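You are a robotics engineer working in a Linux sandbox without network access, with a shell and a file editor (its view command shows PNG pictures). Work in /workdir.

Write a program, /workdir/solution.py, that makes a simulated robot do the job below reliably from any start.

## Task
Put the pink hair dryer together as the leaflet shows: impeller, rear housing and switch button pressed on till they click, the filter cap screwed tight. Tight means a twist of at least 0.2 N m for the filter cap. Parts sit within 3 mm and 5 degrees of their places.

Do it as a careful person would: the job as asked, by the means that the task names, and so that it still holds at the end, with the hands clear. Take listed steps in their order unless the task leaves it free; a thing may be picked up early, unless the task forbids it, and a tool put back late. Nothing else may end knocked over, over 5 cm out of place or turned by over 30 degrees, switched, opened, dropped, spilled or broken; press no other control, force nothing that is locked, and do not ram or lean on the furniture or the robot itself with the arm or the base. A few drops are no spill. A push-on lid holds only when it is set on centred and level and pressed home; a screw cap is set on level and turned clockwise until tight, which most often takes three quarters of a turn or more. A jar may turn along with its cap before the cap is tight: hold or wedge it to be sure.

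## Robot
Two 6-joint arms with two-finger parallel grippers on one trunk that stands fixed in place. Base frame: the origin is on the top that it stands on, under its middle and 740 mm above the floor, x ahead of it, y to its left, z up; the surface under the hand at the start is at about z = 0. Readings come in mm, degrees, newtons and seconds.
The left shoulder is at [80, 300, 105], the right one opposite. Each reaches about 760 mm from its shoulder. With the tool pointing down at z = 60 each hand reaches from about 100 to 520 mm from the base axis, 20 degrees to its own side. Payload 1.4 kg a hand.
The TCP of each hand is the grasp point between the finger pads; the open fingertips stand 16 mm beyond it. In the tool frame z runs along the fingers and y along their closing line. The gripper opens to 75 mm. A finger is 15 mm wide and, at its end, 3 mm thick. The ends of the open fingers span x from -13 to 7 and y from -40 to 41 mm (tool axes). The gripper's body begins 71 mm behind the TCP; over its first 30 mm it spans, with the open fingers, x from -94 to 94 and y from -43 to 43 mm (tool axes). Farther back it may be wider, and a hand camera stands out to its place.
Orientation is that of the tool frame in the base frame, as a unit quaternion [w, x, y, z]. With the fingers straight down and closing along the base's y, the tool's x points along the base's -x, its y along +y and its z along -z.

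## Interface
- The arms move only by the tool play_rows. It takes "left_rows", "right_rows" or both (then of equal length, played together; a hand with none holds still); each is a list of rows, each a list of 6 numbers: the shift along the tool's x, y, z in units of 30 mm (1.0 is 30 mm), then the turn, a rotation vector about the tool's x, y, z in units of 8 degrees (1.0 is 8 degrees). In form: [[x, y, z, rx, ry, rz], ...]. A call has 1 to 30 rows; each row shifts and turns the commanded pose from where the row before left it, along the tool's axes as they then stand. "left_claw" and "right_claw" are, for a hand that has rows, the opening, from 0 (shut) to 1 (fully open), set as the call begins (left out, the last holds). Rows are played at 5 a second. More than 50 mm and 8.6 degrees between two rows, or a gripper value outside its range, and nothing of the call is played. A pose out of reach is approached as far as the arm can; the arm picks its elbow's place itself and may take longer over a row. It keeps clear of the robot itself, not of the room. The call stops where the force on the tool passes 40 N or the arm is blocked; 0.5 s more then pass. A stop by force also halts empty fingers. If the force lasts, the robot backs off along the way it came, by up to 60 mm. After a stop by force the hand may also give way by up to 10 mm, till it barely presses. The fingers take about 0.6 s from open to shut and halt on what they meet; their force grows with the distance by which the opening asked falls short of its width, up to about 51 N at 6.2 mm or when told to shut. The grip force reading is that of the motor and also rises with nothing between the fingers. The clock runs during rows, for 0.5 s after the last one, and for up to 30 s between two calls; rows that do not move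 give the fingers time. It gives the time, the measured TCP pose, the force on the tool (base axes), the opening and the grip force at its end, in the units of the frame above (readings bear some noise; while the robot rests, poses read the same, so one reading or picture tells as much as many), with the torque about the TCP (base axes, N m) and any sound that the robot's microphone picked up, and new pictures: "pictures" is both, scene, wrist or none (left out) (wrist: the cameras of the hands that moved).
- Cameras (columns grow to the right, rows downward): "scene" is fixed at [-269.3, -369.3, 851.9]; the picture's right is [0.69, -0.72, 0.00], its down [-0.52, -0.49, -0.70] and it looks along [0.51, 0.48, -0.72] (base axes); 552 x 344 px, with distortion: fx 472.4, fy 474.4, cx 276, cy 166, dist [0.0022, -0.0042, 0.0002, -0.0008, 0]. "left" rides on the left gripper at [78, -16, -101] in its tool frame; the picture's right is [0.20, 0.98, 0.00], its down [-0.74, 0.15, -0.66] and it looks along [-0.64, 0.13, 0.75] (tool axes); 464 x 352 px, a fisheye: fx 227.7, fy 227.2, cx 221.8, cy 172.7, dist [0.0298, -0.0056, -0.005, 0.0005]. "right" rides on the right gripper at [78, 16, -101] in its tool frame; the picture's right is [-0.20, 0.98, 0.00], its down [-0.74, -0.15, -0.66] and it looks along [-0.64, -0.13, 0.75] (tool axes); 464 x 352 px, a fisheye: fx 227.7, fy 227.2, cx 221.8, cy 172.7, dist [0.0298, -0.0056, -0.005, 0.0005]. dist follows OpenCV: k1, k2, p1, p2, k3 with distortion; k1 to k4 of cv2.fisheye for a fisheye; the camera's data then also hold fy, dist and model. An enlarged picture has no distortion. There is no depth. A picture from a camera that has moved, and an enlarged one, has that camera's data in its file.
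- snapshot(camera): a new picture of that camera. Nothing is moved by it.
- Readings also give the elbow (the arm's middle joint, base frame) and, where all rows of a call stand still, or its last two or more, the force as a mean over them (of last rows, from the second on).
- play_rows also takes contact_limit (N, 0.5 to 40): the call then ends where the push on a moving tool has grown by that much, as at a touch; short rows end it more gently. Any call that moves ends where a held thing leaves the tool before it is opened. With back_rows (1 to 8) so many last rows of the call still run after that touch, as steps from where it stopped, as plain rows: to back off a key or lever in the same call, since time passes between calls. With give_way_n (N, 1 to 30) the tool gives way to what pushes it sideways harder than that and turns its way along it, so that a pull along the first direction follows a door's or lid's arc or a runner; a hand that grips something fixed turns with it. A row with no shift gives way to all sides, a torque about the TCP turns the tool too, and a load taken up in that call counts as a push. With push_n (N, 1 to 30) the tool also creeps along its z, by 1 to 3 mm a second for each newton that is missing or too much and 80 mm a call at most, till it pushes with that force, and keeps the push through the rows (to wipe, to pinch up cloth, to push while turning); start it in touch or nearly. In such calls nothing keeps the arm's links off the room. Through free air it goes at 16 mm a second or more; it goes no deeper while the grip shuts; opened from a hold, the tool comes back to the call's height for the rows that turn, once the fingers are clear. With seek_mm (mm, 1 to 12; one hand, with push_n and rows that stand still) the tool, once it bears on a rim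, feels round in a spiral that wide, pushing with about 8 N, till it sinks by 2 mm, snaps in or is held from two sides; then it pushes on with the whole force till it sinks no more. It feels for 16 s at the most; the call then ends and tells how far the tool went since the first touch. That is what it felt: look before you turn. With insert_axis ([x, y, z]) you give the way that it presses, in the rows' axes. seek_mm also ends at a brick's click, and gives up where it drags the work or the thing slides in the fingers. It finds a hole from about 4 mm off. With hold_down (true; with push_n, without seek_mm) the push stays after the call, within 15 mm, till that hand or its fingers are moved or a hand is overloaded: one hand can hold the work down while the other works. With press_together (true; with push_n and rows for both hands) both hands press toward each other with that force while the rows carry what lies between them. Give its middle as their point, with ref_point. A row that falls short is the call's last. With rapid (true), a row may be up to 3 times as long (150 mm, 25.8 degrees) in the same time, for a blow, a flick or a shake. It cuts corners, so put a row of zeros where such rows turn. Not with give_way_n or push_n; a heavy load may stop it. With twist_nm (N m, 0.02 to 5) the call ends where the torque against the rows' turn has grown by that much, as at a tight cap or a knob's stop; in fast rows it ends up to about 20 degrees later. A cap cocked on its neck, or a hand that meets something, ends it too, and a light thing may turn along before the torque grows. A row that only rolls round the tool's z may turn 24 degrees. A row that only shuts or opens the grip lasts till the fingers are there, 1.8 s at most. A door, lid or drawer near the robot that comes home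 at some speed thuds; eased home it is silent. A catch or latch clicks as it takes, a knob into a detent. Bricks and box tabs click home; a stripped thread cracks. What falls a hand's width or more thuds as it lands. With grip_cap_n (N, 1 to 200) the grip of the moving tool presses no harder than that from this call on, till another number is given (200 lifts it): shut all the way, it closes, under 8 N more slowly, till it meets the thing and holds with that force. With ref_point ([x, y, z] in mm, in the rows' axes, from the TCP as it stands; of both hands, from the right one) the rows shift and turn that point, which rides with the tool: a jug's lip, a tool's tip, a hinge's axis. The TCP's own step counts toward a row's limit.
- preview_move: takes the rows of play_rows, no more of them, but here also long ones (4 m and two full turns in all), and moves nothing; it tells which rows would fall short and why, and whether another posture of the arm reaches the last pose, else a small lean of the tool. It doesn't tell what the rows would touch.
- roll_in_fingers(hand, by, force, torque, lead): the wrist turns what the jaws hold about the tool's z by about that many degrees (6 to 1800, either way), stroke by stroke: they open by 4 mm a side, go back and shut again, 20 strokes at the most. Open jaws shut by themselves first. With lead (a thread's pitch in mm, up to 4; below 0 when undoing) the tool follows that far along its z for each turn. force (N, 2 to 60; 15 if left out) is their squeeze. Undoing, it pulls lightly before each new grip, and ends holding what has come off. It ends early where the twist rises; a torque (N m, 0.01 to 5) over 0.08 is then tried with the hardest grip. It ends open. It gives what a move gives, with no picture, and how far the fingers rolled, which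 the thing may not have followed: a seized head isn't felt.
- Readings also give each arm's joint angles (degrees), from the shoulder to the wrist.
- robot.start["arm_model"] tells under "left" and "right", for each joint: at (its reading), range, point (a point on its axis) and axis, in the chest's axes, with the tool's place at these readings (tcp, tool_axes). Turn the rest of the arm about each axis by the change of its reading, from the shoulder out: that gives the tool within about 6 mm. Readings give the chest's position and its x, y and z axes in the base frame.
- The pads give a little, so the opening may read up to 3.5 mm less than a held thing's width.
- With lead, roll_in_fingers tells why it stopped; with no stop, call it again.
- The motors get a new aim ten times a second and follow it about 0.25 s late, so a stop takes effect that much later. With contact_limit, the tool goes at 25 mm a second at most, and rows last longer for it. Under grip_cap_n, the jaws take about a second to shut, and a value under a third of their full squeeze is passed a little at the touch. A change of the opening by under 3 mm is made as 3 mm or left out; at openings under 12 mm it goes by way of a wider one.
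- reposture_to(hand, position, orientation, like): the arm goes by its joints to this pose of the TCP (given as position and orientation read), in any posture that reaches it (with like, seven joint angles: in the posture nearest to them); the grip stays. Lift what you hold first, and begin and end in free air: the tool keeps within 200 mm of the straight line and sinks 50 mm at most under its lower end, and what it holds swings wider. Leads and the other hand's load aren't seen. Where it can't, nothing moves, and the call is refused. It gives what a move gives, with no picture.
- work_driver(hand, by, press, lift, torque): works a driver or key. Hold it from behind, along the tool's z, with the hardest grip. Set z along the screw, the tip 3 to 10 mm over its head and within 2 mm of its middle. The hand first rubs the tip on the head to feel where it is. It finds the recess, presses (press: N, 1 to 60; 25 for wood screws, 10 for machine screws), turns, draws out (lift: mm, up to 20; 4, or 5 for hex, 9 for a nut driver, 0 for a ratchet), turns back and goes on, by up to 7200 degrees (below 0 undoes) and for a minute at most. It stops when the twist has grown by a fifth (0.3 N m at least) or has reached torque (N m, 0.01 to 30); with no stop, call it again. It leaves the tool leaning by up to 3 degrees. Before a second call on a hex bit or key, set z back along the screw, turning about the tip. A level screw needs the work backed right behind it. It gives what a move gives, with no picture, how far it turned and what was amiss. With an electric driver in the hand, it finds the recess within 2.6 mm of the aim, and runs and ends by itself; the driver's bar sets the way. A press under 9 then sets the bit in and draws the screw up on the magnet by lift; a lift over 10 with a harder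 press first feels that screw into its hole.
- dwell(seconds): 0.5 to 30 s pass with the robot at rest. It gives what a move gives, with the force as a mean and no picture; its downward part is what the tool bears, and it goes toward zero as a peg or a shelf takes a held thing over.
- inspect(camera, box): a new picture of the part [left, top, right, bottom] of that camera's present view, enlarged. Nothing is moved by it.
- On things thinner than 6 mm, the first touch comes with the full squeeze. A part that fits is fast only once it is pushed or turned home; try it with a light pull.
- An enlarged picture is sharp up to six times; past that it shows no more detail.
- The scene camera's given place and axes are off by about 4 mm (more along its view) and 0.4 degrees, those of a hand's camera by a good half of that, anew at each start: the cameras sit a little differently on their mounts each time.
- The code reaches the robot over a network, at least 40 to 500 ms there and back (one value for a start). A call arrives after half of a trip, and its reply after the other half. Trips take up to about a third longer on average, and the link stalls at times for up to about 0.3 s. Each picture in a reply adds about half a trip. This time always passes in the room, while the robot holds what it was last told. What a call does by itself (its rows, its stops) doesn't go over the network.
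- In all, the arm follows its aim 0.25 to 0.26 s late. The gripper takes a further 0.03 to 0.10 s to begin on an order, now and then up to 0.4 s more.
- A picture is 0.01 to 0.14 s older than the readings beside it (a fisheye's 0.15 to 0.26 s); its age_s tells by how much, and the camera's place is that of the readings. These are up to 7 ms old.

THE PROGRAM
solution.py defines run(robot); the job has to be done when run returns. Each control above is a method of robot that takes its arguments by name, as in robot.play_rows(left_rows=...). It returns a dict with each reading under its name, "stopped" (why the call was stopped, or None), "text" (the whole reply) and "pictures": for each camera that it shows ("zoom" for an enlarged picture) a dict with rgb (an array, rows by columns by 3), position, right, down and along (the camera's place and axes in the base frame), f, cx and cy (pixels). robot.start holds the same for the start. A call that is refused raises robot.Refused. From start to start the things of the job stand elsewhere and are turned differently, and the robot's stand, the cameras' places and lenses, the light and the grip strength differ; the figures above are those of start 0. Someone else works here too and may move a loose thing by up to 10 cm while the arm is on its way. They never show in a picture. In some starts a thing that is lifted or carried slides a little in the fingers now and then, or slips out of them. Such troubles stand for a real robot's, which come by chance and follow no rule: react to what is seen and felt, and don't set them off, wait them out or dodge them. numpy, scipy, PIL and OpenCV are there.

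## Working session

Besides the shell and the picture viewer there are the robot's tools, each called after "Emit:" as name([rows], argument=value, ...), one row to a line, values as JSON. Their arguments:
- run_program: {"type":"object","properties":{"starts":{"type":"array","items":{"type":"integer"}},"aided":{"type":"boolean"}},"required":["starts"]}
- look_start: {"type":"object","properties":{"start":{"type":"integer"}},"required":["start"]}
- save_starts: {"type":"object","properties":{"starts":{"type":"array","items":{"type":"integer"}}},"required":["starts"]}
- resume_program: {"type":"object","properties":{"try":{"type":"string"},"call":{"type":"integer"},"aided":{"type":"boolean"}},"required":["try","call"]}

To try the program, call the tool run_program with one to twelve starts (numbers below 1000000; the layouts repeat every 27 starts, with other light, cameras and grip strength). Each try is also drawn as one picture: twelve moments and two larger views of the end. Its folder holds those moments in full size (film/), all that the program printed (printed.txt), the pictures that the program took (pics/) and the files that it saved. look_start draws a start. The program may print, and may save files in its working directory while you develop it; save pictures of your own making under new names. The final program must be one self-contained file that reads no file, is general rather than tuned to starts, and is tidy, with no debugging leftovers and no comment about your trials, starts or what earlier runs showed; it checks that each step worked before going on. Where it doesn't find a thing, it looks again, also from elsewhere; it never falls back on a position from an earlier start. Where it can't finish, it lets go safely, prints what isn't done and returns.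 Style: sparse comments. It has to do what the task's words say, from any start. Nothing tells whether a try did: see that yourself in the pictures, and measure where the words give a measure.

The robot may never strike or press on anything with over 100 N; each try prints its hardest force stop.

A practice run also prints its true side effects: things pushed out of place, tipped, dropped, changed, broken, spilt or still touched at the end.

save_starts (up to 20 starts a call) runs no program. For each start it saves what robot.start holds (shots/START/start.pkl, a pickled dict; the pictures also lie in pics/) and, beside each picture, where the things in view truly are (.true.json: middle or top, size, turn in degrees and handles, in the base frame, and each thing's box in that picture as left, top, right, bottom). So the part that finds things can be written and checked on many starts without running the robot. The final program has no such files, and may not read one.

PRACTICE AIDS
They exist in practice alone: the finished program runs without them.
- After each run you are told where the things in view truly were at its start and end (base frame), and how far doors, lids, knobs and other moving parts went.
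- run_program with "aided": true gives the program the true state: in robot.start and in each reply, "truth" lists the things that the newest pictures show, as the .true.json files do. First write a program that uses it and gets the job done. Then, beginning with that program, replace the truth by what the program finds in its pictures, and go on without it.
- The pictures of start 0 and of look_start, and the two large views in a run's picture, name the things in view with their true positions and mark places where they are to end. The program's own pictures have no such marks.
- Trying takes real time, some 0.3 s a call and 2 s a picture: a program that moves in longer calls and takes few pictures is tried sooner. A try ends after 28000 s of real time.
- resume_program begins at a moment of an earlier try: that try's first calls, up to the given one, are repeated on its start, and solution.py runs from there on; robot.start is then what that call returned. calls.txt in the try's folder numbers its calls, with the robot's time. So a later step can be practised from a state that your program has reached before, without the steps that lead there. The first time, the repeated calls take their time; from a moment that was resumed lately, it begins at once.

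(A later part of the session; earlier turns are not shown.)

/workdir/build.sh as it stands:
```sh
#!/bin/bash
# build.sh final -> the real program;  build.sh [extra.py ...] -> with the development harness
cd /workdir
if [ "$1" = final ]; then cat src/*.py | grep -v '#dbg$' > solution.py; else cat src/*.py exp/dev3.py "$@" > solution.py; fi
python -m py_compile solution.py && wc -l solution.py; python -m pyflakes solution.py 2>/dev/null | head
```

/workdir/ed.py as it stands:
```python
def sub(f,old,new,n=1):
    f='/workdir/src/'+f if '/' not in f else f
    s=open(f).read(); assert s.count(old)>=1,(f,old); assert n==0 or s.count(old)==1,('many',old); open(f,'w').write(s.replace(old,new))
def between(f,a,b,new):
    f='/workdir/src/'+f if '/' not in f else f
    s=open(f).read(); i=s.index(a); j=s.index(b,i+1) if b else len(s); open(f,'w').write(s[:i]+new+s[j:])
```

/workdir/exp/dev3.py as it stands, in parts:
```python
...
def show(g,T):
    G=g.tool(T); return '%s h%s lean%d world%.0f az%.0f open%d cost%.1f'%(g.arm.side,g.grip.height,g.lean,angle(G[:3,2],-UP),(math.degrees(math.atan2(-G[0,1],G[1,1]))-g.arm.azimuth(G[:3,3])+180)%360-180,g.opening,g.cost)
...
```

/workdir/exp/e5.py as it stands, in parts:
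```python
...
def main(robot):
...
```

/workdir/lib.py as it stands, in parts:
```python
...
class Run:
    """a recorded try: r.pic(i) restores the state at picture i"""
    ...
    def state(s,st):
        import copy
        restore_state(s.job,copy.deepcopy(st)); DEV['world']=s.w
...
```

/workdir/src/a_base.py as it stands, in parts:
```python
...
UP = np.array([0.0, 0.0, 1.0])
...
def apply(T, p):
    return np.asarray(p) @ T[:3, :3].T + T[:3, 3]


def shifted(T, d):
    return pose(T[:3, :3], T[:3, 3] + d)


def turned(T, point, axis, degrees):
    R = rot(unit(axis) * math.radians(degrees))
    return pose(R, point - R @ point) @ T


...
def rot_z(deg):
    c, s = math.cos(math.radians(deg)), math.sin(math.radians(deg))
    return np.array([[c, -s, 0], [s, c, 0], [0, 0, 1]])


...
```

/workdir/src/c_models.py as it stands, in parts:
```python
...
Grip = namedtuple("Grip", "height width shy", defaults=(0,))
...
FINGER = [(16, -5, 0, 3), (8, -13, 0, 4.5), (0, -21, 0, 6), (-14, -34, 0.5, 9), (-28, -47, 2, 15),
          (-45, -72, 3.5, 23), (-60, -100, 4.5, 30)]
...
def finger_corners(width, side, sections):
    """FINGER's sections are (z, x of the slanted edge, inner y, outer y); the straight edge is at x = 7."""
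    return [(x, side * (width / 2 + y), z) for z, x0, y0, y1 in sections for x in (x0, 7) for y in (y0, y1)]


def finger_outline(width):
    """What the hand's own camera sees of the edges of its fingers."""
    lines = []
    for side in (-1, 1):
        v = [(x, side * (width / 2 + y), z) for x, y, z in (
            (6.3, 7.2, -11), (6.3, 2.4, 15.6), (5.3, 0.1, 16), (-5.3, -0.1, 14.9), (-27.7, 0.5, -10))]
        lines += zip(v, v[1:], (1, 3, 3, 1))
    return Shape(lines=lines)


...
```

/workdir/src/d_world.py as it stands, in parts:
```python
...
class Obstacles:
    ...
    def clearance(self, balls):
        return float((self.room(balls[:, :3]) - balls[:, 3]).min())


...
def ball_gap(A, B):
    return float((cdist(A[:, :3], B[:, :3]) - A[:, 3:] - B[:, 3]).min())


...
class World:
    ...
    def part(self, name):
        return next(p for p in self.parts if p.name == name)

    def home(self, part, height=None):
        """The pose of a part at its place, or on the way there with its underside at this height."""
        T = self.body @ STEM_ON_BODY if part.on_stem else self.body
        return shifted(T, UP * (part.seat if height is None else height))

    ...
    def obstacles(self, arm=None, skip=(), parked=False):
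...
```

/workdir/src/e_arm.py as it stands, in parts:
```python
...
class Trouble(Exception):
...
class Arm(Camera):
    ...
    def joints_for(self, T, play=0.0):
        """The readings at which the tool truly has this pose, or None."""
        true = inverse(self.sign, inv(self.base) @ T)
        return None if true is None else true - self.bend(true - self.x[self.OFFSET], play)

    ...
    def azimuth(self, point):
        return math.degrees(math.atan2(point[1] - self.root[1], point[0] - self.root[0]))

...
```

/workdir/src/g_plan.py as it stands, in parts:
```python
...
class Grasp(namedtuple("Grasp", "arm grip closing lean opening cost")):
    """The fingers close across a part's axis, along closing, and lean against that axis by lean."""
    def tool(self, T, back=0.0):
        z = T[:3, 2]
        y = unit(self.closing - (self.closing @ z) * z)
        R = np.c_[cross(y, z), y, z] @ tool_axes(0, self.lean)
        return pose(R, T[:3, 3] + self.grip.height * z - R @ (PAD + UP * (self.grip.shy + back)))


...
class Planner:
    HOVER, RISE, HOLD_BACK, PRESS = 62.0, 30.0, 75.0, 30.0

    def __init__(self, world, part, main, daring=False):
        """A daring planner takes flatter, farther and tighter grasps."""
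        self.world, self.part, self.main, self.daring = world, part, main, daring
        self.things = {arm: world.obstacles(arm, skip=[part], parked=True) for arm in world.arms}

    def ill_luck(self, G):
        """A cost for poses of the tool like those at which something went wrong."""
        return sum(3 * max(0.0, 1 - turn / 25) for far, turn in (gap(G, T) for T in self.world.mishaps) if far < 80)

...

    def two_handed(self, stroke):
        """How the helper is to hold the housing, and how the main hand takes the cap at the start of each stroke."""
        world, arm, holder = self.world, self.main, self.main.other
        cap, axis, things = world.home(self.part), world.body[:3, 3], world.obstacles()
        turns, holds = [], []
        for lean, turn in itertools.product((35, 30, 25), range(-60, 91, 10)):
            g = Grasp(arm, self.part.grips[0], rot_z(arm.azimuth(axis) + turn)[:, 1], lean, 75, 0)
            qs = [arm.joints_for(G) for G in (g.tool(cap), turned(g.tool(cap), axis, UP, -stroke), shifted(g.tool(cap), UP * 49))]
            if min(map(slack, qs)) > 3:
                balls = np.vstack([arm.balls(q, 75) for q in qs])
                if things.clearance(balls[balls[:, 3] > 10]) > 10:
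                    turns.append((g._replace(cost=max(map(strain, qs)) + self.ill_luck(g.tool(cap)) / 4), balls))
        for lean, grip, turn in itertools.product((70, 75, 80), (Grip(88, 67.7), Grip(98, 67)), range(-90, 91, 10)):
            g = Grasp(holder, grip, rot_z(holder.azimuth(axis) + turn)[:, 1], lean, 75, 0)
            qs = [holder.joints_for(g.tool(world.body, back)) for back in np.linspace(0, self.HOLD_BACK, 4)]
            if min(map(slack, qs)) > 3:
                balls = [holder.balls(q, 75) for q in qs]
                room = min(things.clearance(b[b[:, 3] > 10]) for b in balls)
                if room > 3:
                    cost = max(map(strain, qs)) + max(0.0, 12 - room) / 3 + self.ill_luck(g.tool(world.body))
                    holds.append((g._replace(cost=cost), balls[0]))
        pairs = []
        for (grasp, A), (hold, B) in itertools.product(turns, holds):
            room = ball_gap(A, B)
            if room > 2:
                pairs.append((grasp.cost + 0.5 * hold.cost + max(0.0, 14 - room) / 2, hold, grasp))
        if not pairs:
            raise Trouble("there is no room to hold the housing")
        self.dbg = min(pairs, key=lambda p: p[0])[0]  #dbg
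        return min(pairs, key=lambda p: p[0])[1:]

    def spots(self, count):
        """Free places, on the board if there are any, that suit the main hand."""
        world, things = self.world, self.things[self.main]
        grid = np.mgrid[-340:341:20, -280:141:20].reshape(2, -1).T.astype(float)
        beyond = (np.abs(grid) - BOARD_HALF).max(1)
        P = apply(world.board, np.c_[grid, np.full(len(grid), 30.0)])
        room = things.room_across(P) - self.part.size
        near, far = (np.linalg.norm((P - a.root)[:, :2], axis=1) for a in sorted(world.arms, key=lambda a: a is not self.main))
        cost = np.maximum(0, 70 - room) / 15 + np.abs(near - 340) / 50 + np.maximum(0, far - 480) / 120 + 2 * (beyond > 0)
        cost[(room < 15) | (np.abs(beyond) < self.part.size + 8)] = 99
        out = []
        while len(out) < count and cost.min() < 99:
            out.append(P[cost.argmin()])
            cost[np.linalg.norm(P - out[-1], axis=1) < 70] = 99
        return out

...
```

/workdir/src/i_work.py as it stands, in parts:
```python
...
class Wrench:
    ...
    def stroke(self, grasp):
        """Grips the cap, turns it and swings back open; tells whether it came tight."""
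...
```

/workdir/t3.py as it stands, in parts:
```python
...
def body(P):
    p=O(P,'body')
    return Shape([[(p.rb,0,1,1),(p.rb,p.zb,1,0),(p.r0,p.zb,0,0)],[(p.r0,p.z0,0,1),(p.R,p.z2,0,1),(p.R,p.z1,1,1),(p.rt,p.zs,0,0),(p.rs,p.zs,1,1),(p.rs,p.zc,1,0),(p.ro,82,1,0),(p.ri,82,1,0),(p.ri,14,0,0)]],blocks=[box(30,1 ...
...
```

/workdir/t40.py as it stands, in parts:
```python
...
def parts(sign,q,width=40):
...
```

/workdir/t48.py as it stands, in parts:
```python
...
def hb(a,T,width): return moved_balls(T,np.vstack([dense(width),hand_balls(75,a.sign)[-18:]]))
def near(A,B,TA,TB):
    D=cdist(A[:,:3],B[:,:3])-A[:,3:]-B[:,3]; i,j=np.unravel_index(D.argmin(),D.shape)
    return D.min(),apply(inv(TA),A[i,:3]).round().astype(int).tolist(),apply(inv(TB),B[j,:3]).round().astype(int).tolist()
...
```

```bash
cd /workdir && cat > /tmp/e1.py <<'EOF'
from ed import *
sub('c_models.py','''def finger_outline(width):''','''def finger_edges(tool, width):
    """Points close together along the edges of the fingers, as balls of no size."""
    sections = np.vstack([np.linspace(a, b, 4, endpoint=False) for a, b in zip(FINGER, FINGER[1:])])
    return np.pad(apply(tool, [p for side in (-1, 1) for p in finger_corners(width, side, sections)]), ((0, 0), (0, 1)))


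def finger_outline(width):''')
between('g_plan.py','''    def two_handed(self, stroke):''','''    def spots(self, count):''','''    def two_handed(self, stroke):
        """How the helper is to hold the housing, and how the main hand takes the cap at the start of each stroke."""
        world, arm, holder = self.world, self.main, self.main.other
        cap, axis, things = world.home(self.part), world.body[:3, 3], world.obstacles()
        turns, holds = [], []
        for lean, turn in itertools.product((35, 30, 25), range(-60, 91, 10)):
            g = Grasp(arm, self.part.grips[0], rot_z(arm.azimuth(axis) + turn)[:, 1], lean, 75, 0)
            sweep = [turned(g.tool(cap), axis, UP, -a) for a in np.linspace(0, stroke, 4)]
            qs = [arm.joints_for(G) for G in (sweep[0], sweep[-1], shifted(sweep[0], UP * 49))]
            if min(map(slack, qs)) > 3:
                balls = np.vstack([arm.balls(q, 75) for q in qs] + [finger_edges(G, 75) for G in sweep])
                if things.clearance(balls[balls[:, 3] > 10]) > 10:
                    turns.append((g._replace(cost=max(map(strain, qs)) + self.ill_luck(sweep[0]) / 4), balls))
        for lean, grip, turn in itertools.product((70, 75, 80), (Grip(88, 67.7), Grip(98, 67)), range(-90, 91, 10)):
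            g = Grasp(holder, grip, rot_z(holder.azimuth(axis) + turn)[:, 1], lean, 75, 0)
            way = [g.tool(world.body, back) for back in np.linspace(0, self.HOLD_BACK, 4)]
            qs = list(map(holder.joints_for, way))
            if min(map(slack, qs)) > 3:
                balls = [holder.balls(q, 75) for q in qs]
                room = min(things.clearance(b[b[:, 3] > 10]) for b in balls)
                if room > 3:
                    cost = max(map(strain, qs)) + max(0.0, 12 - room) / 3 + self.ill_luck(way[0])
                    holds.append((g._replace(cost=cost / 2), np.vstack([balls[0], finger_edges(way[0], grip.width)])))
        least, best = math.inf, None
        for (hold, A), (grasp, B) in sorted(itertools.product(holds, turns), key=lambda p: p[0][0].cost + p[1][0].cost):
            if hold.cost + grasp.cost > least:
                break
            room = ball_gap(A, B)
            cost = hold.cost + grasp.cost + max(0.0, 12 - room) / 2
            if room > 1 and cost < least:
                least, best = cost, (hold, grasp)
        if not best:
            raise Trouble("there is no room to hold the housing")
        return best

''')
EOF
python /tmp/e1.py; cat ed.py; grep -n "def spots" -B3 src/g_plan.py; ./build.sh && cat > t49.py <<'EOF'
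from t48 import *
import time
for n,starts in((22,range(14,26)),(21,(3,6,7,10,5,0,4,38,36,39)),(19,(1,2,8,13))):
  for s in starts:
    r=Run(n,s); r.state(r.points[0][1]); w=r.w; m,h=r.job.hands.main,r.job.hands.helper
    for p in w.parts[:6]: p.state,p.T='home',w.home(p)
    cap=w.parts[6]; cap.T=w.home(cap); cap.state='set'
    t0=time.time(); P=Planner(w,cap,m); hold,g=P.two_handed(30); t0=time.time()-t0; H=hold.tool(w.body); G=g.tool(cap.T); G2=turned(G,w.body[:3,3],UP,-30); B=hb(h,H,67)
    qh=h.joints_for(H); b=h.balls(qh)
    print(s,show(hold,w.body),'|',show(g,cap.T)[5:],'gap %.0f %.0f'%(near(hb(m,G,75),B,G,H)[0],near(hb(m,G2,75),B,G,H)[0]),'room %.0f'%w.obstacles().clearance(b[b[:,3]>10]),qh.round().astype(int),m.joints_for(G).round().astype(int)[3:],'%.1fs'%t0)
EOF
PYTHONPATH=/workdir python t49.py
```

```text
def sub(f,old,new,n=1):
    f='/workdir/src/'+f if '/' not in f else f
    s=open(f).read(); assert s.count(old)>=1,(f,old); assert n==0 or s.count(old)==1,('many',old); open(f,'w').write(s.replace(old,new))
def between(f,a,b,new):
    f='/workdir/src/'+f if '/' not in f else f
    s=open(f).read(); i=s.index(a); j=s.index(b,i+1) if b else len(s); open(f,'w').write(s[:i]+new+s[j:])
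150-            raise Trouble("there is no room to hold the housing")
151-        return best
152-
153:    def spots(self, count):
2510 solution.pyTraceback (most recent call last):
  File "/workdir/t49.py", line 1, in <module>
    from t48 import *
  File "/workdir/t48.py", line 1, in <module>
    from lib import *
  File "/workdir/lib.py", line 2, in <module>
    for f in sorted(glob.glob('/workdir/src/*.py'))+['/workdir/exp/dev3.py']: exec(compile(open(f).read(),f,'exec'))
                                                                              ~~~~^^^^^^^^^^^^^^^^^^^^^^^^^^^^^^^^^^
  File "/workdir/src/a_base.py", line 8, in <module>
    import cv2
ModuleNotFoundError: No module named 'cv2'
```

```bash
cd /workdir && python t49.py
```

```text
14 right h98 lean80 world80 az61 open75 cost3.2 | h14 lean35 world35 az-30 open75 cost2.2 gap 10 10 room 9 [ 34  45  72  12  18 -39] [ 55  69 -30] 2.3s
15 right h98 lean80 world80 az51 open75 cost2.0 | h14 lean35 world35 az-41 open75 cost3.6 gap 9 11 room 9 [ 33  42  84  -8  22 -22] [ 58  68 -42] 1.6s
16 right h98 lean80 world80 az51 open75 cost2.1 | h14 lean35 world35 az-41 open75 cost3.4 gap 10 10 room 9 [ 41  44  80  -8  24 -18] [ 59  62 -39] 1.7s
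17 left h88 lean75 world75 az-61 open75 cost2.2 |  h14 lean35 world35 az51 open75 cost1.6 gap 11 9 room 11 [ 31  34  87  26  16 -54] [ 62  61 -50] 2.7s
18 right h98 lean80 world80 az51 open75 cost1.8 | h14 lean35 world35 az-41 open75 cost4.3 gap 10 10 room 9 [ 38  40  86 -10  26 -22] [ 62  62 -42] 2.6s
19 left h88 lean75 world75 az-61 open75 cost2.7 |  h14 lean35 world35 az51 open75 cost1.9 gap 11 9 room 11 [ 34  33  89  17  18 -50] [ 64  60 -49] 4.6s
20 right h98 lean80 world80 az51 open75 cost1.8 | h14 lean30 world30 az-41 open75 cost2.9 gap 11 9 room 9 [ 46  40  84 -15  27 -22] [ 63  67 -45] 3.2s
21 right h88 lean75 world75 az61 open75 cost2.1 | h14 lean35 world35 az-30 open75 cost2.0 gap 9 11 room 11 [ 36  46  67  21  20 -45] [ 52  69 -32] 3.0s
22 left h98 lean80 world80 az-51 open75 cost2.4 |  h14 lean35 world35 az51 open75 cost2.8 gap 10 10 room 9 [ 43  24 111 -19  23 -25] [ 68  58 -55] 4.1s
23 left h88 lean75 world75 az-61 open75 cost2.7 |  h14 lean35 world35 az41 open75 cost1.3 gap 14 6 room 11 [ 35  24 103  11  19 -51] [ 61  65 -40] 3.8s
24 left h98 lean80 world80 az-41 open75 cost1.7 |  h14 lean35 world35 az20 open75 cost0.8 gap 6 3 room 9 [ 40  17 124 -31  30 -13] [ 53  77 -27] 4.1s
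25 right h98 lean80 world80 az51 open75 cost1.8 | h14 lean30 world30 az-31 open75 cost1.8 gap 7 12 room 9 [ 44  36  90 -20  28 -22] [ 58  72 -33] 3.1s
3 right h88 lean75 world75 az51 open75 cost1.7 | h14 lean35 world35 az-31 open75 cost1.9 gap 11 9 room 11 [ 32  22 110  -3  24 -34] [ 52  70 -26] 2.6s
6 right h98 lean80 world80 az51 open75 cost1.9 | h14 lean35 world35 az-41 open75 cost3.8 gap 11 9 room 9 [ 40  36  91 -19  27 -17] [ 60  64 -42] 1.7s
7 left h98 lean80 world80 az-41 open75 cost1.7 |  h14 lean35 world35 az20 open75 cost0.7 gap 4 2 room 9 [ 44  24 114 -29  34 -15] [ 56  76 -20] 2.2s
10 right h88 lean75 world75 az51 open75 cost1.7 | h14 lean35 world35 az-20 open75 cost1.8 gap 6 14 room 11 [ 33  23 108  -3  24 -34] [ 54  73 -22] 2.3s
5 right h98 lean80 world80 az51 open75 cost1.8 | h14 lean30 world30 az-41 open75 cost3.1 gap 10 9 room 9 [ 44  40  84 -15  26 -21] [ 63  69 -38] 1.9s
0 right h88 lean75 world75 az61 open75 cost1.9 | h14 lean35 world35 az-10 open75 cost1.5 gap 12 7 room 11 [ 46  34  89  28  19 -57] [ 52  82 -10] 1.7s
4 left h88 lean75 world75 az-51 open75 cost2.7 |  h14 lean35 world35 az51 open75 cost1.7 gap 12 8 room 11 [ 35  23 108  -3  23 -33] [ 62  61 -54] 2.6s
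38 right h98 lean80 world80 az51 open75 cost1.8 | h14 lean30 world30 az-31 open75 cost1.9 gap 6 13 room 9 [ 43  39  87 -14  26 -23] [ 59  69 -31] 1.9s
36 left h98 lean80 world80 az-41 open75 cost1.7 |  h14 lean35 world35 az30 open75 cost1.0 gap 4 3 room 9 [ 33  20 119 -35  34 -15] [ 57  71 -29] 2.1s
39 left h98 lean80 world80 az-51 open75 cost2.6 |  h14 lean35 world35 az51 open75 cost1.7 gap 13 7 room 9 [ 37  21 113 -24  25 -23] [ 63  60 -52] 2.5s
1 left h98 lean80 world80 az-41 open75 cost1.6 |  h14 lean35 world35 az20 open75 cost0.8 gap 4 3 room 9 [ 46  23 115 -32  36 -15] [ 55  75 -22] 2.3s
2 right h88 lean75 world75 az61 open75 cost1.7 | h14 lean35 world35 az-30 open75 cost2.3 gap 8 12 room 11 [ 37  53  57  28  20 -47] [ 56  71 -30] 1.5s
8 left h98 lean80 world80 az-41 open75 cost1.7 |  h14 lean35 world35 az20 open75 cost0.7 gap 4 3 room 9 [ 41  17 122 -35  33 -12] [ 54  76 -21] 2.3s
13 right h88 lean75 world75 az61 open75 cost1.8 | h14 lean35 world35 az-30 open75 cost1.9 gap 10 10 room 11 [ 35  47  66  27  21 -48] [ 53  70 -31] 1.7s
```

```bash
cd /workdir && cat > t50.py <<'EOF'
from t48 import *
import time
def options(self,stroke,HOLDS,CH):
        world, arm, holder = self.world, self.main, self.main.other
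        cap, axis, things = world.home(self.part), world.body[:3, 3], world.obstacles()
        turns, holds = [], []
        for lean, turn in itertools.product((40,35, 30, 25), range(-60, 91, 10)):
            g = Grasp(arm, Grip(CH,60), rot_z(arm.azimuth(axis) + turn)[:, 1], lean, 75, 0)
            sweep = [turned(g.tool(cap), axis, UP, -a) for a in np.linspace(0, stroke, 4)]
            qs = [arm.joints_for(G) for G in (sweep[0], sweep[-1], shifted(sweep[0], UP * 49))]
            if min(map(slack, qs)) > 3:
                balls = np.vstack([arm.balls(q, 75) for q in qs] + [finger_edges(G, 75) for G in sweep])
                if things.clearance(balls[balls[:, 3] > 10]) > 10:
                    turns.append((g._replace(cost=max(map(strain, qs))), balls,min(map(slack, qs))))
        for lean, grip, turn in itertools.product(*HOLDS, range(-90, 91, 10)):
            g = Grasp(holder, grip, rot_z(holder.azimuth(axis) + turn)[:, 1], lean, 75, 0)
            way = [g.tool(world.body, back) for back in np.linspace(0, self.HOLD_BACK, 4)]
            qs = list(map(holder.joints_for, way))
            if min(map(slack, qs)) > 3:
                balls = [holder.balls(q, 75) for q in qs]
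                room = min(things.clearance(b[b[:, 3] > 10]) for b in balls)
                if room > 3:
                    cost = max(map(strain, qs)) + max(0.0, 12 - room) / 3 
                    holds.append((g._replace(cost=cost / 2), np.vstack([balls[0], finger_edges(way[0], grip.width)]),min(map(slack, qs)),room))
        best=-9
        for H,G in sorted(itertools.product(holds, turns), key=lambda p: p[0][0].cost + p[1][0].cost):
            room=ball_gap(H[1],G[1])
            if room>best+0.7 and room>0:
                best=room; print('   cost %.1f gap %.1f'%(H[0].cost+G[0].cost,room),show(H[0],world.body),'slack %.0f room %.0f'%H[2:],'|',show(G[0],cap),'slack %.0f'%G[2])
            if best>10: break
for n,s in((22,24),(21,7),(19,8)):
    r=Run(n,s); r.state(r.points[0][1]); w=r.w; m,h=r.job.hands.main,r.job.hands.helper
    for p in w.parts[:6]: p.state,p.T='home',w.home(p)
    cap=w.parts[6]; cap.T=w.home(cap); cap.state='set'
    print(s,w.body[:3,3].round())
    options(Planner(w,cap,m),30,((65,70,75,78,80),(Grip(88,67.7),Grip(93,67),Grip(98,67))),14)
EOF
python t50.py | sed 's/open75 //g; s/world[0-9]* //g'
```

```text
24 [ 297. -121.   14.]
   cost 2.0 gap 0.1 left h98 lean78 az-41 cost1.3 slack 19 room 14 | right h14 lean30 az20 cost0.7 slack 18
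   cost 2.2 gap 1.4 left h98 lean78 az-41 cost1.3 slack 19 room 14 | right h14 lean40 az20 cost0.9 slack 30
   cost 2.4 gap 2.3 left h98 lean80 az-41 cost1.7 slack 18 room 9 | right h14 lean30 az20 cost0.7 slack 18
   cost 2.7 gap 3.1 left h93 lean78 az-41 cost1.8 slack 19 room 9 | right h14 lean40 az20 cost0.9 slack 30
   cost 3.0 gap 4.4 left h88 lean75 az-41 cost1.4 slack 21 room 11 | right h14 lean40 az41 cost1.6 slack 20
   cost 3.6 gap 5.7 left h88 lean75 az-41 cost1.4 slack 21 room 11 | right h14 lean40 az51 cost2.2 slack 13
   cost 4.0 gap 6.4 left h93 lean78 az-41 cost1.8 slack 19 room 9 | right h14 lean40 az51 cost2.2 slack 13
   cost 4.8 gap 8.2 left h93 lean80 az-41 cost2.6 slack 18 room 4 | right h14 lean40 az51 cost2.2 slack 13
   cost 4.8 gap 9.0 left h88 lean78 az-41 cost2.6 slack 19 room 4 | right h14 lean40 az51 cost2.2 slack 13
   cost 6.8 gap 10.0 left h93 lean80 az-41 cost2.6 slack 18 room 4 | right h14 lean40 az61 cost4.2 slack 4
   cost 6.8 gap 10.9 left h88 lean78 az-41 cost2.6 slack 19 room 4 | right h14 lean40 az61 cost4.2 slack 4
7 [ 321. -153.   14.]
   cost 2.3 gap 0.8 left h98 lean78 az-41 cost1.2 slack 24 room 14 | right h14 lean35 az31 cost1.1 slack 18
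   cost 2.4 gap 1.5 left h98 lean80 az-31 cost1.4 slack 36 room 9 | right h14 lean35 az31 cost1.1 slack 18
   cost 2.5 gap 2.6 left h93 lean78 az-41 cost1.7 slack 24 room 9 | right h14 lean40 az20 cost0.8 slack 27
   cost 3.2 gap 3.7 left h93 lean80 az-41 cost2.5 slack 23 room 4 | right h14 lean35 az20 cost0.7 slack 21
   cost 3.9 gap 4.4 left h88 lean78 az-31 cost2.3 slack 37 room 4 | right h14 lean35 az41 cost1.6 slack 13
   cost 5.1 gap 6.5 left h93 lean80 az-41 cost2.5 slack 23 room 4 | right h14 lean40 az51 cost2.6 slack 10
8 [ 337. -115.   14.]
   cost 2.2 gap 0.1 left h98 lean78 az-41 cost1.2 slack 22 room 14 | right h14 lean30 az31 cost0.9 slack 14
   cost 2.3 gap 1.1 left h98 lean78 az-41 cost1.2 slack 22 room 14 | right h14 lean35 az31 cost1.0 slack 20
   cost 2.5 gap 1.9 left h98 lean80 az-41 cost1.7 slack 21 room 9 | right h14 lean40 az20 cost0.8 slack 29
   cost 2.5 gap 2.7 left h93 lean78 az-41 cost1.7 slack 22 room 9 | right h14 lean40 az20 cost0.8 slack 29
   cost 3.2 gap 3.9 left h93 lean80 az-41 cost2.5 slack 21 room 4 | right h14 lean35 az20 cost0.7 slack 23
   cost 3.6 gap 4.7 left h88 lean75 az-41 cost1.3 slack 24 room 11 | right h14 lean40 az51 cost2.3 slack 12
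   cost 4.4 gap 6.5 left h88 lean78 az-51 cost3.1 slack 12 room 4 | right h14 lean35 az41 cost1.4 slack 15
   cost 5.1 gap 7.4 left h98 lean80 az-51 cost2.8 slack 11 room 6 | right h14 lean40 az51 cost2.3 slack 12
   cost 5.3 gap 10.1 left h88 lean78 az-51 cost3.1 slack 12 room 4 | right h14 lean40 az51 cost2.3 slack 12
```

```bash
cd /workdir && cat > e1.py <<'EOF'
from ed import *
sub('g_plan.py','''        for lean, turn in itertools.product((35, 30, 25), range(-60, 91, 10)):
            g = Grasp(arm, self.part.grips[0], rot_z''','''        for lean, turn in itertools.product((40, 35, 30), range(-60, 91, 10)):
            g = Grasp(arm, Grip(17, 60), rot_z''')
sub('g_plan.py','''        for lean, grip, turn in itertools.product((70, 75, 80), (Grip(88, 67.7), Grip(98, 67)), range(-90, 91, 10)):''',
'''        for (lean, grip), turn in itertools.product(self.HOLDS, range(-90, 91, 5)):''')
sub('g_plan.py','''    HOVER, RISE, HOLD_BACK, PRESS = 62.0, 30.0, 75.0, 30.0
''','''    HOVER, RISE, HOLD_BACK, PRESS = 62.0, 30.0, 75.0, 30.0
    HOLDS = [(70, Grip(88, 67.7)), (75, Grip(88, 67.7)), (78, Grip(93, 67.4)), (75, Grip(98, 67)), (80, Grip(98, 67))]
''')
EOF
python e1.py; python t49.py | sed 's/open75 //g; s/world[0-9]* //g'
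```

```text
14 right h88 lean75 az61 cost2.5 | h17 lean40 az-31 cost2.1 gap 11 11 room 11 [ 34  47  65  28  21 -48] [ 49  66 -29] 4.4s
15 right h88 lean75 az51 cost1.5 | h17 lean40 az-41 cost3.6 gap 10 12 room 11 [ 34  43  79   5  25 -30] [ 52  64 -42] 3.2s
16 right h88 lean75 az51 cost1.9 | h17 lean40 az-41 cost3.6 gap 11 12 room 11 [ 42  45  75   5  27 -26] [ 55  57 -40] 3.3s
17 left h88 lean75 az-61 cost2.2 |  h17 lean40 az51 cost1.8 gap 12 10 room 11 [ 31  34  87  26  16 -54] [ 58  56 -50] 5.4s
18 right h93 lean78 az51 cost1.9 | h17 lean40 az-31 cost2.2 gap 7 18 room 9 [ 39  41  84  -4  27 -26] [ 51  64 -31] 3.0s
19 left h88 lean75 az-61 cost2.7 |  h17 lean40 az51 cost1.8 gap 12 10 room 11 [ 34  33  89  17  18 -50] [ 60  55 -50] 9.5s
20 right h98 lean80 az56 cost2.2 | h17 lean30 az-31 cost1.8 gap 10 13 room 9 [ 46  43  78  -7  22 -27] [ 60  72 -33] 6.2s
21 right h88 lean75 az61 cost2.1 | h17 lean40 az-31 cost2.2 gap 10 12 room 11 [ 36  46  67  21  20 -45] [ 47  66 -31] 5.8s
22 left h88 lean75 az-51 cost2.0 |  h17 lean40 az51 cost2.5 gap 11 12 room 11 [ 44  24 106  -6  27 -33] [ 66  53 -56] 8.8s
23 left h88 lean75 az-56 cost1.8 |  h17 lean40 az51 cost2.2 gap 12 10 room 11 [ 35  20 110  -3  23 -40] [ 64  56 -53] 7.5s
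24 left h88 lean75 az-46 cost1.5 |  h17 lean40 az51 cost2.4 gap 13 10 room 11 [ 40  19 116 -12  27 -25] [ 65  56 -63] 9.0s
25 right h98 lean80 az51 cost1.8 | h17 lean30 az-31 cost1.8 gap 9 14 room 9 [ 44  36  90 -20  28 -22] [ 59  72 -33] 6.6s
3 right h98 lean80 az46 cost1.9 | h17 lean30 az-30 cost1.7 gap 10 13 room 9 [ 32  20 119 -24  26 -20] [ 58  73 -26] 5.7s
6 right h93 lean78 az51 cost1.9 | h17 lean40 az-31 cost2.1 gap 7 18 room 9 [ 40  36  89 -14  28 -20] [ 50  66 -31] 3.4s
7 left h93 lean78 az-36 cost1.6 |  h17 lean40 az31 cost1.2 gap 7 3 room 9 [ 45  22 116 -29  41 -14] [ 55  66 -31] 4.5s
10 right h88 lean75 az56 cost2.0 | h17 lean40 az-20 cost1.9 gap 11 11 room 11 [ 32  26 102   9  20 -44] [ 48  71 -21] 4.6s
5 right h88 lean75 az51 cost1.5 | h17 lean40 az-41 cost3.4 gap 12 10 room 11 [ 45  41  79  -2  29 -29] [ 55  60 -40] 3.4s
0 right h88 lean75 az56 cost2.2 | h17 lean40 az-10 cost1.6 gap 10 12 room 9 [ 46  29  98  11  23 -44] [ 47  80 -10] 3.3s
4 left h93 lean78 az-46 cost1.9 |  h17 lean35 az51 cost1.7 gap 17 8 room 9 [ 35  21 116 -20  26 -21] [ 62  61 -54] 5.4s
38 right h98 lean80 az56 cost2.9 | h17 lean30 az-31 cost1.9 gap 11 12 room 9 [ 42  42  80  -5  21 -29] [ 59  69 -31] 3.4s
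36 left h93 lean78 az-51 cost2.0 |  h17 lean35 az30 cost1.0 gap 12 4 room 9 [ 32  24 109 -17  24 -27] [ 58  71 -29] 4.3s
39 left h88 lean75 az-46 cost1.4 |  h17 lean40 az61 cost3.3 gap 12 10 room 11 [ 39  19 114 -19  33 -26] [ 68  51 -66] 4.6s
1 left h93 lean78 az-41 cost1.7 |  h17 lean35 az31 cost1.1 gap 10 4 room 9 [ 47  23 114 -28  37 -17] [ 59  69 -33] 4.6s
2 right h88 lean75 az61 cost1.7 | h17 lean40 az-31 cost2.1 gap 9 13 room 11 [ 37  53  57  28  20 -47] [ 50  68 -30] 2.9s
8 left h93 lean78 az-46 cost1.8 |  h17 lean35 az41 cost1.4 gap 18 5 room 9 [ 40  19 117 -25  28 -19] [ 63  65 -43] 4.8s
13 right h88 lean75 az61 cost1.8 | h17 lean40 az-31 cost2.1 gap 11 11 room 11 [ 35  47  66  27  21 -48] [ 48  67 -31] 3.0s
```

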